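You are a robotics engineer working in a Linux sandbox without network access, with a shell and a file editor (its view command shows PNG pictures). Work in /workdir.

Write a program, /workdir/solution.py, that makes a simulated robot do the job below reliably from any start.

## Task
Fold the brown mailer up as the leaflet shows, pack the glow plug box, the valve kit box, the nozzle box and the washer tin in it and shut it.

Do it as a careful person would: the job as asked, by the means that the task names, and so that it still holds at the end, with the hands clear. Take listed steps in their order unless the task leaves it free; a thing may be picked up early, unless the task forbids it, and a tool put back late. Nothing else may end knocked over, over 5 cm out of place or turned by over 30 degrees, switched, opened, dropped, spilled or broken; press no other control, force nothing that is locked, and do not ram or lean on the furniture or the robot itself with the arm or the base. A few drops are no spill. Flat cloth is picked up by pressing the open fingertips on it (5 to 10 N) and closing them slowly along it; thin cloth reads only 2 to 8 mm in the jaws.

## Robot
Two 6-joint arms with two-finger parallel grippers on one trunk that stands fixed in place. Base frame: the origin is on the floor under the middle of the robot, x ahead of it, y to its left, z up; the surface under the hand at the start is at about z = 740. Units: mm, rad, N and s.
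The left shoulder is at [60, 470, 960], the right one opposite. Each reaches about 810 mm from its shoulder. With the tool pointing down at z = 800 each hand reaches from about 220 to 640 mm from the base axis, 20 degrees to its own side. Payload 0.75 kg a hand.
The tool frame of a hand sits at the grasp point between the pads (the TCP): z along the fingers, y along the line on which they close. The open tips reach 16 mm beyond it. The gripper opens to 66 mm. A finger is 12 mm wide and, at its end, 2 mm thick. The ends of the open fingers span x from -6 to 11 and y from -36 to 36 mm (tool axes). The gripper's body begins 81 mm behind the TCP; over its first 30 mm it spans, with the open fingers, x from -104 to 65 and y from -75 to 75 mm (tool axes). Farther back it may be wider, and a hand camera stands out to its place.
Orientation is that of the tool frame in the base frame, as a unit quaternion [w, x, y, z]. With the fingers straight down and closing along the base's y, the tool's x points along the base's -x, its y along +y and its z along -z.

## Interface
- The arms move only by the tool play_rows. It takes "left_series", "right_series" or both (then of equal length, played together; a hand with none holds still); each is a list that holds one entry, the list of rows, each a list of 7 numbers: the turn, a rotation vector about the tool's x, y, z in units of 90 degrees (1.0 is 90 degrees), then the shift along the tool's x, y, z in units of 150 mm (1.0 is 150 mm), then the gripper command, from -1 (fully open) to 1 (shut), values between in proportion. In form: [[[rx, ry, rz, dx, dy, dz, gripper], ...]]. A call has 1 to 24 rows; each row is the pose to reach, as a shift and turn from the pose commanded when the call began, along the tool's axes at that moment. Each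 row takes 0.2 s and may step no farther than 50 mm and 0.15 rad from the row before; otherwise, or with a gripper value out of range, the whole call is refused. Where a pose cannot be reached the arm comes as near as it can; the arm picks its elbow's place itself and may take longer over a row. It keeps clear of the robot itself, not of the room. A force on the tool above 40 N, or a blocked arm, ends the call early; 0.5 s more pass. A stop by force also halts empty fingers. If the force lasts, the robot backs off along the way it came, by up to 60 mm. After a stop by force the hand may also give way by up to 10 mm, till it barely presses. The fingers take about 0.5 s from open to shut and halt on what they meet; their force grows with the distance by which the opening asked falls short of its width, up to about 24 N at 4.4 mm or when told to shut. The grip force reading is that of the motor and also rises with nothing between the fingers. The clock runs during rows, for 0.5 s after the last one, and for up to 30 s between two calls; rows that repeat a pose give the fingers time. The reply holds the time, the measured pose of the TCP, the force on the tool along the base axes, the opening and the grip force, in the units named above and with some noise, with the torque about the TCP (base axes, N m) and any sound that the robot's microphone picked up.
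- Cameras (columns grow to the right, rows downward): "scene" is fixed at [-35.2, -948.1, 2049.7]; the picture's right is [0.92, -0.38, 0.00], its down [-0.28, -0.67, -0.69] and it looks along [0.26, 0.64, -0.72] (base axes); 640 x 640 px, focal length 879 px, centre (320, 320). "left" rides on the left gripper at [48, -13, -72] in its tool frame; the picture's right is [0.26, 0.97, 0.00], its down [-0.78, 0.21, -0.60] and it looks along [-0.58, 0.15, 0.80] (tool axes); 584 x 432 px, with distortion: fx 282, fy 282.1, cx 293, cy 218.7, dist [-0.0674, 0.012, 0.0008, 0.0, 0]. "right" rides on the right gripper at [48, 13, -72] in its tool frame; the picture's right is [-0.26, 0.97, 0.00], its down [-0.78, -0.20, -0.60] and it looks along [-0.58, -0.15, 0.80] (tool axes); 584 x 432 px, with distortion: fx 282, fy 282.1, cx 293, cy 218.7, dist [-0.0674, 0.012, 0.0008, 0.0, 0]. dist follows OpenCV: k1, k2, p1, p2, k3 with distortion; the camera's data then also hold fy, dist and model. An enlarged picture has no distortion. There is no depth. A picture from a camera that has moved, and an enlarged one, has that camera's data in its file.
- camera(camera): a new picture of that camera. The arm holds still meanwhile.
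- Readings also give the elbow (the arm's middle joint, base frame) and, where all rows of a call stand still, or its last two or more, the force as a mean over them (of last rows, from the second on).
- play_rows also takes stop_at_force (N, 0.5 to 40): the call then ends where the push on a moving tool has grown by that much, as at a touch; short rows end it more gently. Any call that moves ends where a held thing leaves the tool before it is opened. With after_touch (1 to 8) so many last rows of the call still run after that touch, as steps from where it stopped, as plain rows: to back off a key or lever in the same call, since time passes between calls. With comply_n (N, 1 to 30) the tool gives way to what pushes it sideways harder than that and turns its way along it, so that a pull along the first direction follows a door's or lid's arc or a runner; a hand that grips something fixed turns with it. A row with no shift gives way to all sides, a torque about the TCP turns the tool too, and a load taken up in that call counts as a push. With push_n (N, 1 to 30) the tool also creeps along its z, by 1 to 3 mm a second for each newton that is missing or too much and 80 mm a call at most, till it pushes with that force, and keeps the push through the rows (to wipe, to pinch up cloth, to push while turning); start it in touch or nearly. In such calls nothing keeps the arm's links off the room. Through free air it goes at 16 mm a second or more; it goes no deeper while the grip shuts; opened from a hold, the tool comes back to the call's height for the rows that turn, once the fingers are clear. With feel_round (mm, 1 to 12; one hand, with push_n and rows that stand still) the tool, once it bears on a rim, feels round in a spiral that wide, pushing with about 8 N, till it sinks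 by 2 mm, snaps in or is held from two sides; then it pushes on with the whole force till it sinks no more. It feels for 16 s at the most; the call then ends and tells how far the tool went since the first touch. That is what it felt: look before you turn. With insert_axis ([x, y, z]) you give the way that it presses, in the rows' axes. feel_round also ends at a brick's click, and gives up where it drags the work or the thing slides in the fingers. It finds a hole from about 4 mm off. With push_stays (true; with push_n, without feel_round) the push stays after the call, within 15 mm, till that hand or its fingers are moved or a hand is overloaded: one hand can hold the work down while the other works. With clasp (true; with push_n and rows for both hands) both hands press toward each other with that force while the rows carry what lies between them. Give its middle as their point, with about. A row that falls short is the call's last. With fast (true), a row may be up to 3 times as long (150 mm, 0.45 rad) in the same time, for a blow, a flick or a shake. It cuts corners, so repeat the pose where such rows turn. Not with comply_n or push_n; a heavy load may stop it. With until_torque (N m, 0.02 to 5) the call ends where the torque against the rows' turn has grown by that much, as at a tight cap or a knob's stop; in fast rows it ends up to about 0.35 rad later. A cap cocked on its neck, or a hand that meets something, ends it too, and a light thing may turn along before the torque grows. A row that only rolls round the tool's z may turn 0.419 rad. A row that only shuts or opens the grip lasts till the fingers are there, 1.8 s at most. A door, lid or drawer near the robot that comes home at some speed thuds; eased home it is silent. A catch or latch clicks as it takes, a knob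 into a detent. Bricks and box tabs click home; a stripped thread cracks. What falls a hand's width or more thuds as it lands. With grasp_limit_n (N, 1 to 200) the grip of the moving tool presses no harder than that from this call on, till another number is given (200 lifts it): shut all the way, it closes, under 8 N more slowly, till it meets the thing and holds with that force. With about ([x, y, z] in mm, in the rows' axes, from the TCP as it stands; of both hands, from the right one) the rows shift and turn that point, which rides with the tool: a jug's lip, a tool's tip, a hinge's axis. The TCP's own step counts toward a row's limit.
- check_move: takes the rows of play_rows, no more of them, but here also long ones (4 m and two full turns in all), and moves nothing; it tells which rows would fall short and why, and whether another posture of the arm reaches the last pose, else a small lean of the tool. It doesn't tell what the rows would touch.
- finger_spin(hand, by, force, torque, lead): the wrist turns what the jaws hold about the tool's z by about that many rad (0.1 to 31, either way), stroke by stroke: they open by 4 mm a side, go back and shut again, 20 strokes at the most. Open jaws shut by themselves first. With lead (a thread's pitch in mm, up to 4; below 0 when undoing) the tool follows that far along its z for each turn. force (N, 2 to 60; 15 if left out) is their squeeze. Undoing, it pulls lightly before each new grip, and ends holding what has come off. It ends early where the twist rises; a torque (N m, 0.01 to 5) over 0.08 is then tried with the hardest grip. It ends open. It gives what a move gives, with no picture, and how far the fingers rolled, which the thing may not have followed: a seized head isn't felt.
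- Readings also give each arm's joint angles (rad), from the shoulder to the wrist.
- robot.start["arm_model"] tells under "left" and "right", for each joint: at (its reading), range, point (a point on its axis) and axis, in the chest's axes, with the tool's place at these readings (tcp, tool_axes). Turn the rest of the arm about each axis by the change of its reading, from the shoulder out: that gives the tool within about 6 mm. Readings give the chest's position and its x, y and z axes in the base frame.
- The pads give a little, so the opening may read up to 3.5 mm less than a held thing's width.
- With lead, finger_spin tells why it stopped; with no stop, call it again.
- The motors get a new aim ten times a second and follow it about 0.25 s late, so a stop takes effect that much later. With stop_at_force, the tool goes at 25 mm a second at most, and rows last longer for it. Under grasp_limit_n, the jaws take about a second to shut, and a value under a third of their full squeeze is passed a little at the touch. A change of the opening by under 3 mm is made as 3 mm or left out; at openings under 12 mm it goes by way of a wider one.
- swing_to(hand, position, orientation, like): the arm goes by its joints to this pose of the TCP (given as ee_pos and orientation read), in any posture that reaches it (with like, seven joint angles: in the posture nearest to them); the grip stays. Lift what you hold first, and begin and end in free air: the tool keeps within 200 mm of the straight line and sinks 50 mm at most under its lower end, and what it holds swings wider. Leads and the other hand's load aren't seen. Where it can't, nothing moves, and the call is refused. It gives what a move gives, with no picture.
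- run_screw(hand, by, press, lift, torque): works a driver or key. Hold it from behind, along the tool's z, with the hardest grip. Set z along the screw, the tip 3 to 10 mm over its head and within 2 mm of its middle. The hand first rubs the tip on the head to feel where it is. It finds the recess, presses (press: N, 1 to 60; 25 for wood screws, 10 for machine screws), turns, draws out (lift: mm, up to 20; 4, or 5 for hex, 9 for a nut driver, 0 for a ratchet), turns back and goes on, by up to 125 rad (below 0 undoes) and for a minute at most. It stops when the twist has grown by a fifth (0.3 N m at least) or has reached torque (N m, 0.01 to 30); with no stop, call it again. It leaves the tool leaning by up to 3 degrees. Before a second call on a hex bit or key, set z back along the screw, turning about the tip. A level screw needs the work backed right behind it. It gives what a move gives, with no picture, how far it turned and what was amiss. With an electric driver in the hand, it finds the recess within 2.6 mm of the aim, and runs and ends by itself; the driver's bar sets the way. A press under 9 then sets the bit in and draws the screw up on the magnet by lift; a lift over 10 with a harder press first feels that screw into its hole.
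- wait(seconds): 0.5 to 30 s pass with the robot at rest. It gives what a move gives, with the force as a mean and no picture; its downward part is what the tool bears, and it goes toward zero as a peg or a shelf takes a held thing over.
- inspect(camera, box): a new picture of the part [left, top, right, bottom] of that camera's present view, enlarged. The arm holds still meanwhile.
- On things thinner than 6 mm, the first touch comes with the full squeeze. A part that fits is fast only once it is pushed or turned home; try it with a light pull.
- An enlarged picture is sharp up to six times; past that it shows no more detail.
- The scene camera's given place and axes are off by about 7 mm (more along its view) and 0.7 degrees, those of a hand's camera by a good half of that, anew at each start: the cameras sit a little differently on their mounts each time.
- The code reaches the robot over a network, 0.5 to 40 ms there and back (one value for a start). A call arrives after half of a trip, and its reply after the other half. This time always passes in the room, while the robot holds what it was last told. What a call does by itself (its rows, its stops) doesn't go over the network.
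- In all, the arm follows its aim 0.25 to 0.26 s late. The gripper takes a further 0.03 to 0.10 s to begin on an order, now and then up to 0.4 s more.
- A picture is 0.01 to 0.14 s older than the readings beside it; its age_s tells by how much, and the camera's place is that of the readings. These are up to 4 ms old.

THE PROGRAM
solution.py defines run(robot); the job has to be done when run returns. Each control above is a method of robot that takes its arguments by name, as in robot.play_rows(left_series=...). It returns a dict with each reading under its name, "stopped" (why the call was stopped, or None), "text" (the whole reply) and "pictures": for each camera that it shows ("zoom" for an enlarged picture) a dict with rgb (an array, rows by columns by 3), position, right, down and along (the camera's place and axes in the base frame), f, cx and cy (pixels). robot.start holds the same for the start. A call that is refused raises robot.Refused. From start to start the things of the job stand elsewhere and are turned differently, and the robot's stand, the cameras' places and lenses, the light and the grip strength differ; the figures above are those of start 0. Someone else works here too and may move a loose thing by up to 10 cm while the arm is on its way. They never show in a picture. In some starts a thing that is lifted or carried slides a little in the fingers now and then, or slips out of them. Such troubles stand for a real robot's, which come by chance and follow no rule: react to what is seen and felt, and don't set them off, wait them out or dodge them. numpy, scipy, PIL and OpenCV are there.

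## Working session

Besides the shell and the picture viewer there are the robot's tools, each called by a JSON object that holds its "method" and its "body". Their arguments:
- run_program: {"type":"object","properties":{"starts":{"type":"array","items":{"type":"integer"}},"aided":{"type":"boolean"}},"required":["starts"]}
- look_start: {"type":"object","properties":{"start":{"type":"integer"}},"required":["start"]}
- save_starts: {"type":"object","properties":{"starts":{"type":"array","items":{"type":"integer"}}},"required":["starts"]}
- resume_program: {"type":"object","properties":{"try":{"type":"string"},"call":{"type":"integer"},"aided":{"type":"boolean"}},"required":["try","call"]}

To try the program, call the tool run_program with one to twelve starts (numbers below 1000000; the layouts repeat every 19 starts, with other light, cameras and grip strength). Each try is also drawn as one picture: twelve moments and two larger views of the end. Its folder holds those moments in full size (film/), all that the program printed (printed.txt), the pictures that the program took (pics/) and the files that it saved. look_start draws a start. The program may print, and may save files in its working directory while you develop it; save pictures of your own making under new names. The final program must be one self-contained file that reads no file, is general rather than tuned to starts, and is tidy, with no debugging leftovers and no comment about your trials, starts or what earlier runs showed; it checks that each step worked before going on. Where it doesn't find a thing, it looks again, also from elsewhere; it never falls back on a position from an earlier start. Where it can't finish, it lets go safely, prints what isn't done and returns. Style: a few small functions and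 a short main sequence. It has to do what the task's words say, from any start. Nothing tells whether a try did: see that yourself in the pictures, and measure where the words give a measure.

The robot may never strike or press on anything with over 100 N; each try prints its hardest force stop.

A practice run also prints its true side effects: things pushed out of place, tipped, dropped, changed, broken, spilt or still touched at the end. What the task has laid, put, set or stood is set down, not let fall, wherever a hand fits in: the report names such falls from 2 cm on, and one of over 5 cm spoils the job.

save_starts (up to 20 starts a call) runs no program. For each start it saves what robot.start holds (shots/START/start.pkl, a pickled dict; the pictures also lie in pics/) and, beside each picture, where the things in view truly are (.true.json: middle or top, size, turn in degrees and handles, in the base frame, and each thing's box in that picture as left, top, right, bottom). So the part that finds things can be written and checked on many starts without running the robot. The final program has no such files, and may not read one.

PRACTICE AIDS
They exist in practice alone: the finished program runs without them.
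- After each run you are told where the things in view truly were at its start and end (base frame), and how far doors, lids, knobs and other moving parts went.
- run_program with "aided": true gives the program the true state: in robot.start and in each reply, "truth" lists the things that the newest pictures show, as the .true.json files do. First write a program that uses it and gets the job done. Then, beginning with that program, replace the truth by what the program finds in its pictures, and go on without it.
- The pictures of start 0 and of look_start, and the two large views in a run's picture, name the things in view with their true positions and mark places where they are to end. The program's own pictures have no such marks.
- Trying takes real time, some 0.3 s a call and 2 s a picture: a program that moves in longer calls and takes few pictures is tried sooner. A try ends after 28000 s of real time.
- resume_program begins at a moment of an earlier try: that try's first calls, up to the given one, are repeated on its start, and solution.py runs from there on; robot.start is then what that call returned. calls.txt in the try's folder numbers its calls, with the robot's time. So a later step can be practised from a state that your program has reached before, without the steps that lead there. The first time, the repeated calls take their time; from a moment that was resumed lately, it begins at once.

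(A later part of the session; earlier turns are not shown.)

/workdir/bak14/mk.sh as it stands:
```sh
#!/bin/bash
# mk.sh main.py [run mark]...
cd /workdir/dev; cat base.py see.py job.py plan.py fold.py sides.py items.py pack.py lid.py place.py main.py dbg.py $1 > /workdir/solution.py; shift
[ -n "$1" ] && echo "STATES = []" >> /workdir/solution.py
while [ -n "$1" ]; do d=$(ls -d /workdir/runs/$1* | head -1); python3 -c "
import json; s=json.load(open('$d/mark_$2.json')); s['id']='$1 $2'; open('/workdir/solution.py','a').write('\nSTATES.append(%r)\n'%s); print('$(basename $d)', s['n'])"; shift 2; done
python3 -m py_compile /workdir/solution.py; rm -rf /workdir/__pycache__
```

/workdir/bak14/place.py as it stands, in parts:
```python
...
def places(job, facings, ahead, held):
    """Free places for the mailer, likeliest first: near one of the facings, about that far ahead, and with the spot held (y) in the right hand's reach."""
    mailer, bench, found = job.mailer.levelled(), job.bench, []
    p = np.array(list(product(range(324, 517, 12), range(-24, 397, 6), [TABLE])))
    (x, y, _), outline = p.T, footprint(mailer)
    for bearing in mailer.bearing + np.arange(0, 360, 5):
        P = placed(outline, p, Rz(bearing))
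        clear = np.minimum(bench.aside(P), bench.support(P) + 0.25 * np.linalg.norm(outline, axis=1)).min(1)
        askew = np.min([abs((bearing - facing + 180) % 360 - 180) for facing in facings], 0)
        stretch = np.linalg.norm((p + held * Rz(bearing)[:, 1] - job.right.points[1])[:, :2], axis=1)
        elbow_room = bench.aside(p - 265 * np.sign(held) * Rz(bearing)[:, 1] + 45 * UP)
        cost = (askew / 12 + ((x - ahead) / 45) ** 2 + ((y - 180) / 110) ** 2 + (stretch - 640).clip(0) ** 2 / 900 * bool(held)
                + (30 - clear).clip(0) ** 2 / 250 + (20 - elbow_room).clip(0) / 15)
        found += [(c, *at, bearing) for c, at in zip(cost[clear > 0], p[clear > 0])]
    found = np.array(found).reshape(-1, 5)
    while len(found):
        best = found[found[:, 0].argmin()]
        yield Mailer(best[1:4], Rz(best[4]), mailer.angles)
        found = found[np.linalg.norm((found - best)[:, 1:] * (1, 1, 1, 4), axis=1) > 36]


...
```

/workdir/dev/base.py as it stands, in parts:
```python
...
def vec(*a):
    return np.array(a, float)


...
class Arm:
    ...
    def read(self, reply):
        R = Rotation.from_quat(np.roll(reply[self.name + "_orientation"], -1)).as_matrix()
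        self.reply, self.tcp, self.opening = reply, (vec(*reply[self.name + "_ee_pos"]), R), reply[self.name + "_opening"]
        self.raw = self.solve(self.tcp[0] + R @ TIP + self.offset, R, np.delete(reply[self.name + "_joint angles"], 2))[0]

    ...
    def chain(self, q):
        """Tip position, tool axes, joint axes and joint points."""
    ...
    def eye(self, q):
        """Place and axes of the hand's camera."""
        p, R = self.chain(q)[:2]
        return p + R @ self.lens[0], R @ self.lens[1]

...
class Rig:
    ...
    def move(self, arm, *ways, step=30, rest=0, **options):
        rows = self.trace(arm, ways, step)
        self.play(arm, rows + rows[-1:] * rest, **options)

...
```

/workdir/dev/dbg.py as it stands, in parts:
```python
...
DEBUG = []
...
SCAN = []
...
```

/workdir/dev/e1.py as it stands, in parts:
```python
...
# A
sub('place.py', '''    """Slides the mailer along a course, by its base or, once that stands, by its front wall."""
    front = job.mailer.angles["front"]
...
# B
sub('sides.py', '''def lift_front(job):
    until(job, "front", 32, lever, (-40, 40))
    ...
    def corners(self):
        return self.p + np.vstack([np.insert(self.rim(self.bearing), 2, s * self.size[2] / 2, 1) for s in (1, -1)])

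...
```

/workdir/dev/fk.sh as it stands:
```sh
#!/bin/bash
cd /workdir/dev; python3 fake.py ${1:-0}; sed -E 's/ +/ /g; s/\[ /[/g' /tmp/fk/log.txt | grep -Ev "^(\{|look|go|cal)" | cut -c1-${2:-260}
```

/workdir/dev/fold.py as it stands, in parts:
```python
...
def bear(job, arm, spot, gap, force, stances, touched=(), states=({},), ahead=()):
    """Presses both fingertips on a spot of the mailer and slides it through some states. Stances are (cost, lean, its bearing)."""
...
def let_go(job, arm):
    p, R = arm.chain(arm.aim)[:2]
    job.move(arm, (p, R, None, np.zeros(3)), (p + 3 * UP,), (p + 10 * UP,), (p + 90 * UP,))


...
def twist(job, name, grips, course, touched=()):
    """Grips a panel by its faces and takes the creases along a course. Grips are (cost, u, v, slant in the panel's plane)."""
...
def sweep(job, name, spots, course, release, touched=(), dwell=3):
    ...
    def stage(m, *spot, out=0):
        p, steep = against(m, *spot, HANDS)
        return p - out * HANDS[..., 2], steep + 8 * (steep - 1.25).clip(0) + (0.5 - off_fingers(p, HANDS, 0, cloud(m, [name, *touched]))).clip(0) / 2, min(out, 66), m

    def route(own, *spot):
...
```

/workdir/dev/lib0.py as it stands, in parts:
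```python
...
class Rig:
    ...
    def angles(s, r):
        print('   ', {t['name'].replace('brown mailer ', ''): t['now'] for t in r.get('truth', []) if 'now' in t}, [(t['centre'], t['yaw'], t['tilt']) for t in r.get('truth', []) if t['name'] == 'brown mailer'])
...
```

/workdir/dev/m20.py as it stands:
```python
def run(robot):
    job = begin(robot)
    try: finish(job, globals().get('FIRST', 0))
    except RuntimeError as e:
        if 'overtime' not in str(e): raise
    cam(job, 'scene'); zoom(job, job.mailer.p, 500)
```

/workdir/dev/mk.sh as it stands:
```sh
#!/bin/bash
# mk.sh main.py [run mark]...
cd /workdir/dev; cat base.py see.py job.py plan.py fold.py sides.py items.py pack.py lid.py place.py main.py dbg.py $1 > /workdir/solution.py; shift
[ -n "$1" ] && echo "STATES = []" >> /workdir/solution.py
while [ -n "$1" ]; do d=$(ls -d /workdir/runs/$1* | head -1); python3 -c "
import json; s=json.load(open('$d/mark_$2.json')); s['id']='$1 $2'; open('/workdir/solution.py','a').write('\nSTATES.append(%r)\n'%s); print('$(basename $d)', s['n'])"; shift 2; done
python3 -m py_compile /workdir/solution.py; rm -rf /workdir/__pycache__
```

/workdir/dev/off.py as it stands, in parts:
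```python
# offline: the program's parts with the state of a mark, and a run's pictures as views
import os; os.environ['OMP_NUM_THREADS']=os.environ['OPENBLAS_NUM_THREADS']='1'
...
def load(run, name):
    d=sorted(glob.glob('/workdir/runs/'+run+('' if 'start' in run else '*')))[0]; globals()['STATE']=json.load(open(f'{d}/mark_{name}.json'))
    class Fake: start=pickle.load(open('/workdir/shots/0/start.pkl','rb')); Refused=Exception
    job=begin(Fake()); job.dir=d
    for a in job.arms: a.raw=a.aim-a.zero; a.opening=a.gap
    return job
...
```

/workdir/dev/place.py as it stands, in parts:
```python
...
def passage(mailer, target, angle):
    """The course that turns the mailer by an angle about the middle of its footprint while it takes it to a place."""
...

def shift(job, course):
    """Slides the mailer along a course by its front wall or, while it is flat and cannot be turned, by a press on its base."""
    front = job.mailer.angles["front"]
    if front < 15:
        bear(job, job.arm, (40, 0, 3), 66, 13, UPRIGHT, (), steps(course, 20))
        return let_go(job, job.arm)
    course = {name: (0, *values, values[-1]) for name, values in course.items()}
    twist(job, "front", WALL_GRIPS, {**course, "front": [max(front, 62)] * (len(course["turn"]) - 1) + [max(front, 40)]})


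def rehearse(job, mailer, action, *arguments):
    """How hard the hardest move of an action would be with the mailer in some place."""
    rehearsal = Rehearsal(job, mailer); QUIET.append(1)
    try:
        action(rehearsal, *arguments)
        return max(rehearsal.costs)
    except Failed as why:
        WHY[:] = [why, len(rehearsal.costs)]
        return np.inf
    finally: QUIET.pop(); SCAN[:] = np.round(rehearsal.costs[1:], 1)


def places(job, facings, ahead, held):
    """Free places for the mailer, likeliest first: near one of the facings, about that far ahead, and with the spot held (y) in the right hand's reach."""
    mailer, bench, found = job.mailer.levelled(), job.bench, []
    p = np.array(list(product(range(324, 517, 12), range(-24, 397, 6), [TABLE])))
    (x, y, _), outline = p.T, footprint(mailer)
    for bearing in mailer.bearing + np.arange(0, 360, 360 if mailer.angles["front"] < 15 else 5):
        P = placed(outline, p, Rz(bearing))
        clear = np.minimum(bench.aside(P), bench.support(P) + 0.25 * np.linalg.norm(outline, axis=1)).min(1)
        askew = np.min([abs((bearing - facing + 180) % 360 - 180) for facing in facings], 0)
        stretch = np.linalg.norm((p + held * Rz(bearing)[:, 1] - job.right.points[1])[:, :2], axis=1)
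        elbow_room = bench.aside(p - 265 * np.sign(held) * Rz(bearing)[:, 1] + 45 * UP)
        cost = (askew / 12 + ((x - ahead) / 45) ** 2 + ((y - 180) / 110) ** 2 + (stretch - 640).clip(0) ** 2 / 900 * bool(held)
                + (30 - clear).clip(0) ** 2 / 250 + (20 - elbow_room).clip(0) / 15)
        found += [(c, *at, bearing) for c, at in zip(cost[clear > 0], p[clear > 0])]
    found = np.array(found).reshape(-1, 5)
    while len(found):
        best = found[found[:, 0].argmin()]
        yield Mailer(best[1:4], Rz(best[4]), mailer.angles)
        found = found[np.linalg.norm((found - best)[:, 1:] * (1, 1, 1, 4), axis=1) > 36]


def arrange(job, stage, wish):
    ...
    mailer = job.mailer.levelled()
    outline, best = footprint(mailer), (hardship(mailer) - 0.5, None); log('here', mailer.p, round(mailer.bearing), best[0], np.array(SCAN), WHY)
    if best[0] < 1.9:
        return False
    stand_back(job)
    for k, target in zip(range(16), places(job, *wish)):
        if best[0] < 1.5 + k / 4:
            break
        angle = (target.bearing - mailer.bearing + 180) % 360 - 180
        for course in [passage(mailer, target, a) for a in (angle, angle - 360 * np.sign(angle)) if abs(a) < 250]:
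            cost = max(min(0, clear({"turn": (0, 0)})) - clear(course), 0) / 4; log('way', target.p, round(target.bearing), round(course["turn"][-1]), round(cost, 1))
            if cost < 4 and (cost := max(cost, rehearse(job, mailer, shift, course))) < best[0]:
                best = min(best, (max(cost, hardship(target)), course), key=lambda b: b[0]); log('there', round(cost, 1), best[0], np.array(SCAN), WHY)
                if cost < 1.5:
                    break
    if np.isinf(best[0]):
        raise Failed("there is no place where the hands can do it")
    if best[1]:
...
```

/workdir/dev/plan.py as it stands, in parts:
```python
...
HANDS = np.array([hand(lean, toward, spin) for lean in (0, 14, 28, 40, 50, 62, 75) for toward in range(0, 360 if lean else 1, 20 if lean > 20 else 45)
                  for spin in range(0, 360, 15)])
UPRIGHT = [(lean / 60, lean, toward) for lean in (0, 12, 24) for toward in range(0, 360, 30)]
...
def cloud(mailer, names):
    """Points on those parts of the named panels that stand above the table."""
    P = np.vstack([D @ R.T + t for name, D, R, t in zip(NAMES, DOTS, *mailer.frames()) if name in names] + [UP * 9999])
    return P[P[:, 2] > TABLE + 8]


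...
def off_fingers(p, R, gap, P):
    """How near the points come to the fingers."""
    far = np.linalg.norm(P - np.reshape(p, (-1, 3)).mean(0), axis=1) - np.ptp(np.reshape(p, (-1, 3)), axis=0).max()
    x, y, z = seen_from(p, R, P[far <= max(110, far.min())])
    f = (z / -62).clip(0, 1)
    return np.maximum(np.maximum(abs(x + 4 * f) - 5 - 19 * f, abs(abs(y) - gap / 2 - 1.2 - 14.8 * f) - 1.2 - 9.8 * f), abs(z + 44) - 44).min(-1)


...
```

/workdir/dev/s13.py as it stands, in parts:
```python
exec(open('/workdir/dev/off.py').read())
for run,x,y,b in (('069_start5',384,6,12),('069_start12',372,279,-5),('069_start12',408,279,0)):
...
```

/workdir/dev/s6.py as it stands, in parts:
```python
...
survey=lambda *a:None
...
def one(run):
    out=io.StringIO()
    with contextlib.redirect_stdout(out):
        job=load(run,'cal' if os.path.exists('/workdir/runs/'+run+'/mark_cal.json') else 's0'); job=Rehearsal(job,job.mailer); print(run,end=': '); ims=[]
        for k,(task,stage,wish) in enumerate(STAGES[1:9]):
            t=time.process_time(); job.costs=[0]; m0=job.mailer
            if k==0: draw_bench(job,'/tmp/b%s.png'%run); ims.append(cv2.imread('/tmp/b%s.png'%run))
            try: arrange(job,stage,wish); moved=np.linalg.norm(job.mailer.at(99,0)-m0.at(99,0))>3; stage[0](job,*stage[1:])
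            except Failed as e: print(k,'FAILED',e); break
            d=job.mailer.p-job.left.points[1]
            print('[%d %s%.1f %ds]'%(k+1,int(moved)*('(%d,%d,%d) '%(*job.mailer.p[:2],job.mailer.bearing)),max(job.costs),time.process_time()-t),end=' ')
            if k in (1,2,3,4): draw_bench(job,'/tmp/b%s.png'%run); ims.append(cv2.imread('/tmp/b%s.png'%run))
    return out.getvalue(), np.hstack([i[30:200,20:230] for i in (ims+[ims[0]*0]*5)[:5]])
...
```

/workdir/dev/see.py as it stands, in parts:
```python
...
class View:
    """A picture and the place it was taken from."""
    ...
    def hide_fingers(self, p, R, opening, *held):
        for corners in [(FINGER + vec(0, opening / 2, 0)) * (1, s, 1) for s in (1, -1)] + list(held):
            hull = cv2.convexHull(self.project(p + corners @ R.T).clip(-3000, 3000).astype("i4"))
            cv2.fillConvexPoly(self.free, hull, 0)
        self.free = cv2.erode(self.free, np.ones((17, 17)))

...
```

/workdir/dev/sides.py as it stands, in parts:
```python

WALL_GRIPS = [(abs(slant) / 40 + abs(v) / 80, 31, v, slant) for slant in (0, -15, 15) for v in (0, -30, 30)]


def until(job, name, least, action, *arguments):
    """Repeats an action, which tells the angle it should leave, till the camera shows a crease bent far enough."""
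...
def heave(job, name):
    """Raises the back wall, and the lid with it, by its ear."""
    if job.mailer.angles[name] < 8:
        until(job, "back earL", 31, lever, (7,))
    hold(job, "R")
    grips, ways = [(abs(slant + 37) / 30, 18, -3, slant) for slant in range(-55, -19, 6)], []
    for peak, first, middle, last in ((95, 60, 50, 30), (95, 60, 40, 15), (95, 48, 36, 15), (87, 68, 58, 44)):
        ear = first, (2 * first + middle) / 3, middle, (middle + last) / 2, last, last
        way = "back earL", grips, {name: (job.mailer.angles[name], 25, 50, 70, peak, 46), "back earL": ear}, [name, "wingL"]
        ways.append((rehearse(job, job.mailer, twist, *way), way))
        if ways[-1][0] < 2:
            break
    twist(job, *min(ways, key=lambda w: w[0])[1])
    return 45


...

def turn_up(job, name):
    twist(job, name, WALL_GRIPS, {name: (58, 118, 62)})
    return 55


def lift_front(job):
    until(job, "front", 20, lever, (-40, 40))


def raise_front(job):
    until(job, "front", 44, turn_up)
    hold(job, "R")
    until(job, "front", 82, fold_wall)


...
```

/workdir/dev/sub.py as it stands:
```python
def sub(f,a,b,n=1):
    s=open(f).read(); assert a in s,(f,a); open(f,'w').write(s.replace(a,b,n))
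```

```bash
cd /workdir/dev; cat > e2.py <<'EOF'
from sub import sub
sub('sides.py', '''def turn_up(job, name):
    twist(job, name, WALL_GRIPS, {name: (58, 118, 62)})
    return 55


''', '')
sub('sides.py', '''until(job, "front", 20, lever''', '''until(job, "front", 30, lever''')
sub('sides.py', '''    until(job, "front", 44, turn_up)
''', '')
sub('sides.py', '''WALL_GRIPS = [(abs(slant) / 40 + abs(v) / 80, 31, v, slant) for slant in (0, -15, 15) for v in (0, -30, 30)]


''', '')
sub('place.py', '''    """Slides the mailer along a course by its front wall or, while it is flat and cannot be turned, by a press on its base."""
    front = job.mailer.angles["front"]
    if front < 15:
''', '''    """Slides the mailer along a course by its front wall or, while that is low and the way is straight, by a press on its base."""
    front = job.mailer.angles["front"]
    if front < 60 and not course["turn"].any():
''')
sub('place.py', '''    course = {name: (0, *values, values[-1]) for name, values in course.items()}
    twist(job, "front", WALL_GRIPS, {**course, "front": [max(front, 62)] * (len(course["turn"]) - 1) + [max(front, 40)]})
''', '''    grips = [(abs(slant) / 40 + abs(v) / 80, 32, v, slant) for slant in (0, -15, 15) for v in (0, -30, 30)]
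    course = {name: (0, *values, values[-1]) for name, values in course.items()}
    twist(job, "front", grips, {**course, "front": [max(front, 52)] * len(course["turn"])})
''')
sub('place.py', '''    for bearing in mailer.bearing + np.arange(0, 360, 360 if mailer.angles["front"] < 15 else 5):''', '''    for bearing in mailer.bearing + np.arange(0, 360, 360 if mailer.angles["front"] < 23 else 5):''')
sub('place.py', '''(20 - elbow_room).clip(0) / 15)''', '''(20 - elbow_room).clip(0) / 15 + 2 * (bearing != mailer.bearing and mailer.angles["front"] < 60))''')
sub('place.py', '''        angle = (target.bearing - mailer.bearing + 180) % 360 - 180
        for course in [passage(mailer, target, a) for a in (angle, angle - 360 * np.sign(angle)) if abs(a) < 250]:''', '''        angle = round(target.bearing - mailer.bearing + 180) % 360 - 180
        for course in [passage(mailer, target, a) for a in (angle, angle - np.copysign(360, angle)) if abs(a) < 250]:''')
sub('fold.py', '''        return p - out * HANDS[..., 2], steep + 8 * (steep - 1.25).clip(0) + (0.5 - off_fingers(p, HANDS, 0, cloud(m, [name, *touched]))).clip(0) / 2, min(out, 66), m
''', '''        lifting = (0.95 - np.radians(m.angles[name]) - steep).clip(0) * (name == "front")
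        rubbing = (0.5 - off_fingers(p, HANDS, 0, cloud(m, [name, *touched]))).clip(0)
        return p - out * HANDS[..., 2], steep + 8 * (steep - 1.25).clip(0) + 8 * lifting + rubbing / 2, min(out, 66), m
''')
EOF
python3 e2.py && sed -i "s/    out=io.StringIO()/    out=io.StringIO()/" s6.py && time python3 s6.py 069_start5 069_start12 095_start3[4-9] 095_start4* 095_start5*
```

```text
069_start5: [1 (408,36,1) 1.5 1s] [2 0.6 2s] [3 (348,24,6) 4.3 18s] [4 1.2 2s] [5 (384,24,-13) 4.0 51s] [6 1.3 1s] [7 (384,12,-178) 1.9 15s] [8 (372,156,-163) 1.9 4s] 
069_start12: [1 0.3 0s] [2 (444,270,-34) 2.3 11s] [3 (396,276,0) 1.7 11s] [4 (336,276,10) 1.7 19s] [5 (444,264,-49) 2.0 24s] [6 (384,240,-34) 2.7 7s] [7 (384,180,170) 0.9 8s] [8 0.5 0s] 
095_start34: [1 0.4 0s] 1 FAILED there is no place where the hands can do it

095_start35: [1 0.4 0s] [2 0.6 3s] [3 (396,96,17) 1.9 6s] [4 1.1 2s] [5 (420,90,-17) 1.9 18s] [6 1.9 1s] [7 (396,96,172) 1.3 8s] [8 1.7 0s] 
095_start36: [1 0.4 0s] [2 (348,300,12) 1.6 9s] [3 0.8 1s] [4 (384,300,-2) 1.2 13s] [5 (432,258,-47) 1.8 29s] [6 (384,300,-27) 2.8 7s] [7 (372,192,172) 0.8 8s] [8 0.8 0s] 
095_start37: [1 0.2 0s] [2 1.2 4s] [3 (384,228,10) 2.0 4s] [4 1.3 4s] [5 (456,240,-19) 2.0 29s] [6 2.6 5s] [7 (384,174,170) 1.0 7s] [8 0.6 0s] 
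095_start38: [1 (396,186,3) 0.3 1s] [2 1.0 3s] [3 1.3 0s] [4 1.3 4s] [5 (420,186,-26) 2.0 28s] [6 (396,186,-16) 1.5 3s] [7 (384,168,173) 0.9 7s] [8 0.7 0s] 
095_start39: [1 0.7 0s] [2 0.8 2s] [3 (420,114,11) 1.8 5s] [4 1.3 2s] [5 (432,114,-18) 1.9 21s] [6 1.6 1s] [7 (384,108,171) 1.2 8s] [8 1.8 0s] 
095_start40: [1 0.3 0s] [2 (384,198,21) 1.6 6s] [3 (396,198,-8) 2.8 10s] [4 2.0 4s] [5 (432,216,-33) 2.3 26s] [6 (396,198,-8) 1.1 4s] [7 (384,162,171) 1.0 7s] [8 0.6 0s] 
095_start43: [1 (408,36,0) 1.5 1s] [2 0.6 1s] [3 (360,18,0) 2.8 17s] [4 1.6 2s] [5 (444,18,-34) 5.2 45s] [6 (396,36,-9) 1.3 6s] [7 (384,6,-179) 1.9 18s] [8 (372,156,-164) 1.6 3s] 
095_start44: [1 0.3 0s] [2 1.3 4s] [3 (408,198,9) 1.1 6s] [4 1.2 3s] [5 (456,210,-20) 2.0 21s] [6 (432,228,-10) 1.3 3s] [7 (384,168,174) 1.0 8s] [8 0.7 0s] 
095_start47: [1 0.5 0s] [2 1.0 4s] [3 1.5 1s] [4 1.3 4s] [5 (420,210,-17) 2.1 29s] [6 (408,216,-12) 1.4 4s] [7 (384,168,172) 1.0 8s] [8 0.6 0s] 
095_start50: [1 0.3 0s] [2 (444,276,-29) 2.3 13s] [3 (396,276,-4) 1.6 8s] [4 (396,264,-34) 3.2 19s] [5 (444,258,-49) 1.8 35s] [6 (396,264,-34) 2.7 6s] [7 (384,180,170) 0.9 8s] [8 0.5 0s] 
095_start51: [1 (384,336,9) 0.4 3s] [2 (360,270,9) 1.4 10s] [3 0.8 0s] [4 1.4 5s] [5 (444,288,-20) 2.1 30s] [6 (384,282,-10) 1.4 4s] [7 (384,174,169) 1.0 8s] [8 0.6 0s] 
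real	7m33.565s
user	12m49.346s
sys	1m41.823s
```

```bash
cd /workdir/dev; python3 s6.py v 095_start34 | cut -c1-140 | head -50
```

```text
095_start34: here [382. 373.9 740. ] 25 -0.12401777955004228 [0.4 0.4] []
[1 0.4 0s] here [382. 373.9 740. ] 25 inf [] [Failed('the right hand has no way to get there'), 1]
 way [360. 324. 740.] -15 -40 0.0
 way [384. 342. 740.] -20 -45 0.0
 way [384. 342. 740.] -10 -35 0.0
 way [348. 336. 740.] -5 -30 0.0
 way [348. 336. 740.] 5 -20 0.0
 way [420. 342. 740.] -15 -40 0.0
 way [384. 336. 740.] 0 -25 0.0
 way [384. 342. 740.] -30 -55 0.0
 way [384. 336. 740.] 10 -15 0.0
 way [360. 366. 740.] -15 -40 1.0
 way [348. 330. 740.] 15 -10 0.0
 way [408. 360. 740.] -25 -50 0.0
 way [420. 342. 740.] -5 -30 0.0
 way [396. 372. 740.] -15 -40 0.0
 way [372. 372. 740.] -25 -50 0.5
 way [336. 324. 740.] 25 0 0.0
 there 0.2 inf [] [Failed('the right hand has no way to get there'), 1]
1 FAILED there is no place where the hands can do it
```

View /workdir/pics/m.png

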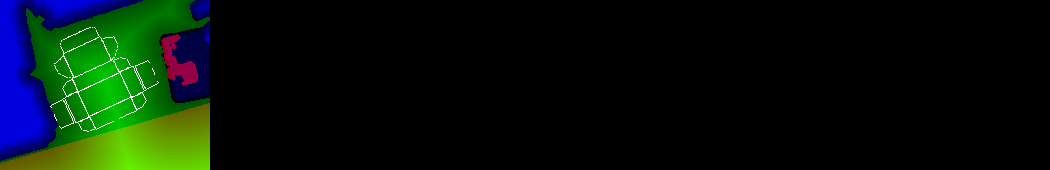

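```bash
cd /workdir/dev; sed -i 's/try: arrange(job,stage,wish)/try: wish and arrange(job,stage,wish)/' s6.py; time N=4 python3 s6.py 069_start5 $(cut -d' ' -f6- layouts.txt)
```

```text
069_start5: 0 FAILED the left hand has no way to get there

095_start43: 0 FAILED the left hand has no way to get there

095_start44: [1 0.4 0s] [2 0.3 0s] [3 1.3 4s] 
087_start26: [1 0.6 0s] [2 0.2 0s] [3 (396,174,-2) 1.7 8s] 
087_start27: [1 0.3 0s] [2 0.2 0s] [3 1.1 4s] 
095_start47: [1 0.4 0s] [2 0.5 0s] [3 1.0 5s] 
087_start29: [1 0.5 0s] [2 (396,174,18) 1.8 3s] [3 1.4 4s] 
086_start11: [1 0.6 0s] [2 (408,138,11) 1.6 4s] [3 1.0 3s] 
095_start50: [1 1.1 0s] [2 0.3 0s] 2 FAILED there is no place where the hands can do it

095_start51: [1 0.3 0s] [2 (348,300,-15) 2.6 16s] [3 (360,270,4) 1.2 13s] 
087_start33: [1 1.2 0s] [2 0.9 0s] [3 0.6 2s] 
095_start34: [1 0.2 0s] [2 0.4 0s] [3 (384,342,-20) 1.6 11s] 
095_start35: [1 0.7 0s] [2 0.4 0s] [3 0.6 3s] 
095_start36: [1 0.1 0s] [2 0.4 0s] [3 (396,306,-22) 1.6 8s] 
095_start37: [1 0.2 0s] [2 0.2 0s] [3 1.2 4s] 
real	0m56.858s
user	1m29.810s
sys	0m17.662s
```

```bash
cd /workdir/dev; cat > e4.py <<'EOF'
from sub import sub
s=open('place.py').read()
a=s.index('def shift('); b=s.index('def rehearse(')
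s=s[:a]+'''def handles(mailer):
    """The raised panels by which the mailer can be moved."""
    return ["front"] if mailer.angles["front"] > 60 else [name for name in ("back earL", "front") if mailer.angles[name] > 23]


def tow(job, course, name):
    """Slides the mailer along a course by a raised panel."""
    angle, (u, spots) = job.mailer.angles[name], (34, (0, -30, 30)) if name == "front" else (26, (5,))
    grips = [(abs(slant) / 40 + abs(v) / 80, u, v, slant) for slant in (0, -15, 15) for v in spots]
    course = {key: (0, *values, values[-1]) for key, values in course.items()}
    twist(job, name, grips, {**course, name: [max(angle, 56)] * len(course["turn"])})
    job.mailer.angles[name] = angle
    survey(job, *[name] * bool(angle < 70))


def drag(job, course):
    """Slides the flat blank straight to the end of a course by a press on it."""
    way = vec(course["dx"][-1], course["dy"][-1], 0)
    bear(job, job.arm, (40, 0, 3), 66, 13, UPRIGHT)
    job.move(job.arm, (job.arm.chain(job.arm.aim)[0] + way,), step=10, rest=1)
    job.mailer.p = job.mailer.p + way
    let_go(job, job.arm)
    survey(job)


def shift(job, course):
    names = handles(job.mailer)
    if len(names) > 1:
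        names.sort(key=lambda name: rehearse(job, job.mailer, tow, course, name))
    tow(job, course, names[0]) if names else drag(job, course)


'''+s[b:]
open('place.py','w').write(s)
sub('place.py', '''np.arange(0, 360, 5)''', '''np.arange(0, 360, 5 if handles(mailer) else 360)''')
sub('sides.py', '''    until(job, "back earL", 31, lever, (7,))
''', '''    """Raises the ear by which the blank is moved and its back wall lifted, if it lies handy."""
    if rehearse(job, job.mailer, lever, "back earL", (7,)) < 2:
        until(job, "back earL", 31, lever, (7,))
''')
EOF
python3 e4.py; time N=5 python3 s6.py 069_start5 095_start43 069_start12 095_start50 095_start51 095_start40 095_start34
```

```text
069_start5: [1 0.0 0s] [2 1.5 1s] [3 0.6 2s] [4 (348,24,6) 4.3 20s] 
095_start43: [1 0.0 0s] [2 1.5 1s] [3 0.6 2s] [4 (360,18,0) 2.8 19s] 
069_start12: [1 1.0 0s] [2 0.3 0s] [3 (444,270,-34) 2.5 14s] [4 (396,276,0) 1.7 11s] 
095_start50: [1 1.1 0s] [2 0.3 0s] [3 (444,282,-39) 2.5 13s] [4 (396,276,-4) 1.6 9s] 
095_start51: [1 0.3 0s] [2 (348,300,-15) 3.7 15s] [3 (360,270,4) 1.2 14s] [4 1.8 0s] 
095_start40: [1 0.7 0s] [2 0.3 0s] [3 (408,198,16) 1.5 7s] [4 (408,198,1) 2.1 9s] 
095_start34: [1 0.2 0s] [2 0.4 0s] [3 (360,324,-15) 4.6 18s] [4 1.5 1s] 
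real	1m31.233s
user	2m36.670s
sys	0m11.309s
```

```bash
cd /workdir/dev; python3 -c "
from sub import sub
sub('place.py','for slant in (0, -15, 15) for v in spots','for slant in (0, -15, 15, -30, 30) for v in spots')"; ./mk.sh m20.py && ./fk.sh 0 110 | grep -v "^way\|^@\|^gauge\|^thread\|^choose\|^there\|^stroke\|^free" | tail -32
```

```text
find
hover left 0.5
find
hover left 1.3
find
hover right 0.8
find
hover right 0.4
find
hover right 0.5
find
hover left 0.8
find
FAILED the glow plug box was not found
hover right 0.5
find
hover right 0.3
find
hover left 0.5
find
hover left 1.2
find
hover right 0.8
find
hover right 0.4
find
hover right 0.5
find
hover left 0.8
find
FAILED the glow plug box was not found
OVERTIME 1032.8
```

```bash
cd /workdir/dev; grep -c "== mark" /tmp/fk/log.txt; grep FAILED /tmp/fk/log.txt | sort | uniq -c; cat > t1.py <<'EOF'
exec(open('/workdir/dev/off.py').read())
def log(*a): print(re.sub(' +',' ',' '.join(map(str,a)))[:130])
DEBUG.append('loud')
overlay=lambda *a:None
for r in ('095_start44','095_start35'):
    job=load(r,'s9'); print(rehearse(job, job.mailer, pack))
t=job.things[0]; v=View(job.robot.start['pictures']['left']); p,R=job.left.pose
v.p,v.R=job.left.eye(job.left.q); t.p=p; v.hide_fingers(p,R,22,*(p,R,(t.corners()-p)@R)[2:]); print(v.free.mean())
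EOF
python3 t1.py
```

```text
10
      2 FAILED the glow plug box was not found
transfer glow plug box 10.8 left (-24, 180, 22) (-24, 0, None)
close [] [0. 0. 0.] 0.0
transfer washer tin 2.6 left (24, 100, -11) (24, 180, None)
close [] [0. 0. 0.] 0.0
transfer nozzle box 9.3 right (-12, 0, 0) (-12, 40, array([466.5, -71.4, 752. ]))
close [] [0. 0. 0.] 0.0
transfer nozzle box 21.9 right (-12, 0, 0) (-12, 40, array([ 532.4, -138.8, 752. ]))
inf
transfer glow plug box 5.9 right (0, 180, 0) (0, 0, array([320., -80., 740.]))
close [] [0. 0. 0.] 0.0
transfer glow plug box 1.9 left (0, 0, -11) (0, 180, None)
close [] [0. 0. 0.] 0
transfer washer tin 5.7 right (0, 0, 0) (0, 0, array([320., -80., 740.]))
close [] [0. 0. 0.] 0.0
transfer washer tin 4.0 left (12, 140, 11) (12, 160, None)
close [] [0. 0. 0.] 0
transfer nozzle box 5.7 right (0, 0, 0) (0, 0, array([320., -80., 740.]))
close [] [0. 0. 0.] 0.0
transfer nozzle box 11.2 left (12, 180, 11) (12, 180, None)
close [] [0. 0. 0.] 0
transfer valve kit box 5.7 right (0, 0, 0) (0, 0, array([320., -80., 740.]))
close [] [0. 0. 0.] 0.0
transfer valve kit box 11.1 left (-24, 0, 0) (-24, 0, None)
close [] [0. 0. 0.] 0
choose 6 None
 why (30, 0, 0, -1) 1 ||||[ 0.2 0.7 2.4 -0.7]|[ 0.2 1.2 2.6 -0.3]|[ 0.2 0.8 2.5 -0.6]|
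 why (30, 0, 0, -1) -1 [ 1.3 -3.1 -1.5 2.3]|[ 1.4 -3.1 -1.3 2.3]|[ 1.4 -3.1 -1.3 2.3]|[ 0.9 -2.9 -1.9 2.2]|[ 0.2 -2.5 -2.4 2.5]|[ 
 why (30, 0, 0, 1) 1 ||||[0.2 0.7 2.4 2.5]|[0.2 1.2 2.6 2.8]|[0.2 0.8 2.5 2.5]|
 why (30, 0, 0, 1) -1 [ 1.3 -3.1 -1.5 -0.8]|[ 1.5 -3.1 -1.3 -0.8]|[ 1.5 -3.1 -1.3 -0.8]|[ 0.9 -2.9 -1.9 -0.9]|[ 0.2 -2.5 -2.4 -0.7
inf
0.52229196
```

```bash
cd /workdir/dev; cat > t1.py <<'EOF'
exec(open('/workdir/dev/off.py').read())
for r in ('095_start44','095_start35','095_start37','095_start47','095_start40'):
    job=load(r,'s10'); print(job.mailer.p, round(job.mailer.bearing), rehearse(job, job.mailer, shut), np.array(SCAN))
    job.mailer.angles.update(lid=53, flap=80); print('   ', rehearse(job, job.mailer, shut), np.array(SCAN))
    job.mailer.angles.update(lid=25, flap=28); print('   ', rehearse(job, job.mailer, shut), np.array(SCAN))
EOF
python3 t1.py
```

```text
[378.2 218.3 742. ] -168 1.2481648802927277 [1.2 0.  0.2]
    0.28511579172229756 [0.3]
    1.2481648802927277 [1.2 0.  0.2]
[384.  180.5 740.3] 16 0.2 [0.1 0.2 0.2]
    0 [0.]
    0.8009431279509317 [0.8 0.2 0.2]
[385.5 254.  740.5] 14 0.2 [0.1 0.2 0.1]
    0.11006054944528554 [0.1]
    0.75 [0.8 0.2 0.1]
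[366.6 217.1 740.5] 13 0.6970426594528559 [0.7 0.2 0.2]
    0.1518633829737061 [0.2]
    0.75 [0.8 0.2 0.2]
[375.3 212.2 741.2] -165 1.064901770607345 [1.1 0.  0.2]
    0.1858607126831593 [0.2]
    1.064901770607345 [1.1 0.  0.2]
```

{"method": "run_program", "body": {"starts": [53,55,57,58,59,60,61,62,64,68,69,70], "aided": true}}

```text
start 53: the program ran to its end; ended at 363 s after 210 calls; force stops 0; side effects: none; picture: runs/096_start53/film.png
truly, at the start (base frame, mm): brown mailer middle [375.0, 359.0, 741.0], turned -67.0 degrees; glow plug box middle [571.0, 43.0, 762.0], turned -77.0 degrees; brown mailer inside top [379.0, 360.0, 743.0], turned -67.0 degrees; valve kit box middle [502.0, 61.0, 761.0], turned -77.0 degrees; nozzle box middle [387.0, 49.0, 762.0], turned -83.0 degrees; washer tin middle [450.0, -21.0, 761.0], turned -80.0 degrees; brown mailer back wall middle [451.0, 392.0, 741.0], turned to -0.0 degrees (shut 90.0, open 0.0); brown mailer lid middle [526.0, 424.0, 741.0], turned to -0.0 degrees (shut 90.0, open 0.0); brown mailer left back ear middle [405.0, 495.0, 741.0], turned to 0.0 degrees (shut 90.0, open 0.0); brown mailer left lid wing middle [486.0, 519.0, 741.0], turned to 0.0 degrees (shut 90.0, open 0.0); brown mailer left outer wall middle [326.0, 471.0, 741.0], turned to -0.0 degrees (shut 90.0, open 0.0); brown mailer right back ear middle [495.0, 287.0, 741.0], turned to 0.0 degrees (shut 90.0, open 0.0); brown mailer right lid wing middle [568.0, 329.0, 741.0], turned to 0.0 degrees (shut 90.0, open 0.0); brown mailer front wall middle [299.0, 326.0, 741.0], turned to 0.0 degrees (shut 90.0, open 0.0); brown mailer right outer wall middle [424.0, 246.0, 741.0], turned to -0.0 degrees (shut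 90.0, open 0.0); brown mailer left wall top middle [314.0, 501.0, 741.0], turned to 0.0 degrees (shut 90.0, open 0.0)
truly, at the end (base frame, mm): brown mailer middle [393.0, 365.0, 742.0], turned -65.0 degrees; glow plug box middle [571.0, 43.0, 762.0], turned -77.0 degrees; brown mailer inside top [397.0, 366.0, 743.0], turned -65.0 degrees; valve kit box middle [502.0, 61.0, 761.0], turned -77.0 degrees; nozzle box middle [387.0, 49.0, 762.0], turned -83.0 degrees; washer tin middle [450.0, -21.0, 761.0], turned -80.0 degrees; brown mailer front wall middle [318.0, 330.0, 742.0], turned to 1.3 degrees (shut 90.0, open 0.0); brown mailer right front ear middle [367.0, 227.0, 742.0], turned to 0.0 degrees (shut 90.0, open 0.0); brown mailer right outer wall middle [445.0, 253.0, 742.0], turned to 0.2 degrees (shut 90.0, open 0.0); brown mailer right wall top middle [458.0, 224.0, 742.0], turned to -0.0 degrees (shut 90.0, open 0.0); brown mailer left front ear middle [272.0, 433.0, 742.0], turned to 0.0 degrees (shut 90.0, open 0.0); brown mailer right inner wall middle [472.0, 195.0, 742.0], turned to -0.0 degrees (shut 90.0, open 0.0); brown mailer back wall middle [469.0, 399.0, 742.0], turned to -0.0 degrees (shut 90.0, open 0.0); brown mailer right back ear middle [515.0, 296.0, 742.0], turned to 0.0 degrees (shut 90.0, open 0.0); brown mailer left outer wall middle [342.0, 476.0, 742.0], turned to 0.1 degrees (shut 90.0, open 0.0); brown mailer left wall top middle [328.0, 505.0, 742.0], turned to 0.0 degrees (shut 90.0, open 0.0)
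truly, parts that move: brown mailer back wall turns from 90 (shut) to 0 (open) degrees: -0 at the start, -0 to 0.2 on the way, -0 at the end; brown mailer lid turns from 90 (shut) to 0 (open) degrees: -0 at the start, -0 to 0.2 on the way, -0 at the end; brown mailer left back ear turns from 90 (shut) to 0 (open) degrees: 0 at the start, 0 to 28.1 on the way, 27.9 at the end; brown mailer left lid wing turns from 90 (shut) to 0 (open) degrees: 0 at the start, 0 to 0.1 on the way, 0.1 at the end; brown mailer left outer wall turns from 90 (shut) to 0 (open) degrees: -0 at the start, -0 to 0.3 on the way, 0.1 at the end; brown mailer right back ear turns from 90 (shut) to 0 (open) degrees: 0 at the start, 0 to 0 on the way, 0 at the end; brown mailer right lid wing turns from 90 (shut) to 0 (open) degrees: 0 at the start, 0 to 0 on the way, 0 at the end; brown mailer front wall turns from 90 (shut) to 0 (open) degrees: 0 at the start, 0 to 1.6 on the way, 1.3 at the end

start 55: the program ran to its end; ended at 1503 s after 594 calls; force stops 0; side effects: none; picture: runs/096_start55/film.png
truly, at the start (base frame, mm): brown mailer middle [371.0, 315.0, 741.0], turned -77.0 degrees; glow plug box middle [539.0, -18.0, 762.0], turned -86.0 degrees; brown mailer inside top [375.0, 315.0, 743.0], turned -77.0 degrees; valve kit box middle [475.0, 11.0, 761.0], turned -86.0 degrees; nozzle box middle [359.0, 18.0, 762.0], turned -92.0 degrees; washer tin middle [410.0, -62.0, 761.0], turned -89.0 degrees; spares board middle [447.0, -19.0, 746.0], turned -89.0 degrees; brown mailer right inner wall middle [412.0, 132.0, 741.0], turned to 0.0 degrees (shut 90.0, open 0.0); brown mailer left back ear middle [426.0, 443.0, 741.0], turned to 0.0 degrees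 (shut 90.0, open 0.0); brown mailer left outer wall middle [345.0, 434.0, 741.0], turned to -0.0 degrees (shut 90.0, open 0.0); brown mailer left wall top middle [338.0, 466.0, 741.0], turned to 0.0 degrees (shut 90.0, open 0.0); brown mailer right wall top middle [405.0, 163.0, 741.0], turned to 0.0 degrees (shut 90.0, open 0.0); brown mailer back wall middle [452.0, 333.0, 741.0], turned to -0.0 degrees (shut 90.0, open 0.0); blue cloth middle [416.0, -251.0, 758.0], its own corners [[530.0, -204.0, 751.0], [497.0, -288.0, 741.0], [318.0, -247.0, 741.0], [411.0, -160.0, 748.0]], 26% lying open; brown mailer left inner wall middle [331.0, 497.0, 741.0], turned to 0.0 degrees (shut 90.0, open 0.0); brown mailer left lid wing middle [510.0, 451.0, 741.0], turned to 0.0 degrees (shut 90.0, open 0.0)
truly, at the end (base frame, mm): brown mailer right wall top middle [343.0, 277.0, 800.0], turned to 84.4 degrees (shut 90.0, open 0.0); brown mailer right outer wall middle [342.0, 280.0, 771.0], turned to 89.5 degrees (shut 90.0, open 0.0); brown mailer right lid wing middle [344.0, 269.0, 776.0], turned to 90.6 degrees (shut 90.0, open 0.0); brown mailer right inner wall middle [344.0, 273.0, 772.0], turned to 94.8 degrees (shut 90.0, open 0.0); brown mailer lid middle [363.0, 189.0, 797.0], turned to 91.2 degrees (shut 90.0, open 0.0); blue cloth middle [416.0, -251.0, 758.0], its own corners [[530.0, -204.0, 751.0], [497.0, -288.0, 741.0], [318.0, -247.0, 741.0], [411.0, -160.0, 748.0]], 26% lying open; orange t-shirt middle [330.0, 693.0, 783.0], its own corners (two of the hem, then the upper outer ends) [[212.0, 678.0, 749.0], [367.0, 715.0, 745.0], [247.0, 566.0, 756.0], [243.0, 764.0, 749.0]], the middle of its top edge [467.0, 640.0, 746.0], 14% lying open; brown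 mailer back wall middle [311.0, 177.0, 771.0], turned to 91.3 degrees (shut 90.0, open 0.0); brown mailer front wall middle [416.0, 201.0, 770.0], turned to 89.1 degrees (shut 90.0, open 0.0); brown mailer tuck flap middle [413.0, 200.0, 769.0], turned to 88.3 degrees (shut 90.0, open 0.0); laundry tray middle [338.0, 687.0, 762.0], turned -82.0 degrees; brown mailer left wall top middle [383.0, 101.0, 800.0], turned to 84.5 degrees (shut 90.0, open 0.0); brown mailer left inner wall middle [382.0, 105.0, 772.0], turned to 94.7 degrees (shut 90.0, open 0.0); brown mailer left outer wall middle [384.0, 98.0, 771.0], turned to 89.5 degrees (shut 90.0, open 0.0)
truly, parts that move: brown mailer right inner wall turns from 90 (shut) to 0 (open) degrees: 0 at the start, -0.1 to 100.4 on the way, 94.8 at the end; brown mailer left back ear turns from 90 (shut) to 0 (open) degrees: 0 at the start, -25.2 to 153.4 on the way, 89.5 at the end; brown mailer left outer wall turns from 90 (shut) to 0 (open) degrees: -0 at the start, -0.1 to 90.6 on the way, 89.5 at the end; brown mailer left wall top turns from 90 (shut) to 0 (open) degrees: 0 at the start, -1.2 to 97.9 on the way, 84.5 at the end; brown mailer right wall top turns from 90 (shut) to 0 (open) degrees: 0 at the start, -0.3 to 98.2 on the way, 84.4 at the end; brown mailer back wall turns from 90 (shut) to 0 (open) degrees: -0 at the start, -0 to 145.7 on the way, 91.3 at the end; brown mailer left inner wall turns from 90 (shut) to 0 (open) degrees: 0 at the start, -0.1 to 99.6 on the way, 94.7 at the end; brown mailer left lid wing turns from 90 (shut) to 0 (open) degrees: 0 at the start, -9.9 to 164.9 on the way, 91.1 at the end

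start 57: the program ran to its end; ended at 1517 s after 628 calls; force stops 0; side effects: none; picture: runs/096_start57/film.png
truly, at the start (base frame, mm): brown mailer middle [368.0, 226.0, 741.0], turned -86.0 degrees; glow plug box middle [544.0, -130.0, 762.0], turned -83.0 degrees; brown mailer inside top [372.0, 227.0, 743.0], turned -86.0 degrees; valve kit box middle [478.0, -105.0, 761.0], turned -83.0 degrees; nozzle box middle [362.0, -106.0, 762.0], turned -89.0 degrees; washer tin middle [418.0, -182.0, 761.0], turned -86.0 degrees; spares board middle [452.0, -137.0, 746.0], turned -86.0 degrees; brown mailer right inner wall middle [380.0, 40.0, 741.0], turned to 0.0 degrees (shut 90.0, open 0.0); brown mailer right wall top middle [378.0, 72.0, 741.0], turned to 0.0 degrees (shut 90.0, open 0.0); brown mailer right outer wall middle [376.0, 104.0, 741.0], turned to -0.0 degrees (shut 90.0, open 0.0); brown mailer right front ear middle [294.0, 108.0, 741.0], turned to -0.0 degrees (shut 90.0, open 0.0); brown mailer front wall middle [285.0, 221.0, 741.0], turned to 0.0 degrees (shut 90.0, open 0.0); brown mailer back wall middle [451.0, 232.0, 741.0], turned to -0.0 degrees (shut 90.0, open 0.0); brown mailer right back ear middle [456.0, 118.0, 741.0], turned to 0.0 degrees (shut 90.0, open 0.0); blue cloth middle [396.0, -345.0, 758.0], its own corners [[513.0, -305.0, 751.0], [476.0, -386.0, 741.0], [299.0, -335.0, 741.0], [396.0, -254.0, 748.0]], 26% lying open; brown mailer left outer wall middle [360.0, 349.0, 741.0], turned to -0.0 degrees (shut 90.0, open 0.0)
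truly, at the end (base frame, mm): brown mailer right wall top middle [359.0, 271.0, 800.0], turned to 83.0 degrees (shut 90.0, open 0.0); blue cloth middle [396.0, -345.0, 758.0], its own corners [[513.0, -305.0, 751.0], [476.0, -386.0, 741.0], [299.0, -335.0, 741.0], [396.0, -254.0, 748.0]], 26% lying open; orange t-shirt middle [367.0, 603.0, 783.0], its own corners (two of the hem, then the upper outer ends) [[249.0, 595.0, 749.0], [405.0, 622.0, 745.0], [277.0, 481.0, 756.0], [284.0, 678.0, 749.0]], the middle of its top edge [500.0, 541.0, 746.0], 14% lying open; brown mailer right outer wall middle [359.0, 274.0, 771.0], turned to 89.6 degrees (shut 90.0, open 0.0); brown mailer right inner wall middle [360.0, 267.0, 772.0], turned to 96.2 degrees (shut 90.0, open 0.0); brown mailer right lid wing middle [361.0, 261.0, 776.0], turned to 95.0 degrees (shut 90.0, open 0.0); laundry tray middle [375.0, 596.0, 762.0], turned -86.0 degrees; brown mailer lid middle [382.0, 184.0, 797.0], turned to 91.3 degrees (shut 90.0, open 0.0); brown mailer back wall middle [331.0, 170.0, 771.0], turned to 91.2 degrees (shut 90.0, open 0.0); brown mailer front wall middle [435.0, 198.0, 770.0], turned to 89.2 degrees (shut 90.0, open 0.0); brown mailer tuck flap middle [432.0, 197.0, 769.0], turned to 88.3 degrees (shut 90.0, open 0.0); brown mailer left wall top middle [406.0, 97.0, 800.0], turned to 85.9 degrees (shut 90.0, open 0.0); spares board middle [452.0, -137.0, 746.0], turned -86.0 degrees; brown mailer left lid wing middle [403.0, 104.0, 776.0], turned to 89.0 degrees (shut 90.0, open 0.0); brown mailer left inner wall middle [405.0, 100.0, 772.0], turned to 93.3 degrees (shut 90.0, open 0.0); brown mailer left outer wall middle [407.0, 93.0, 771.0], turned to 89.5 degrees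 (shut 90.0, open 0.0)
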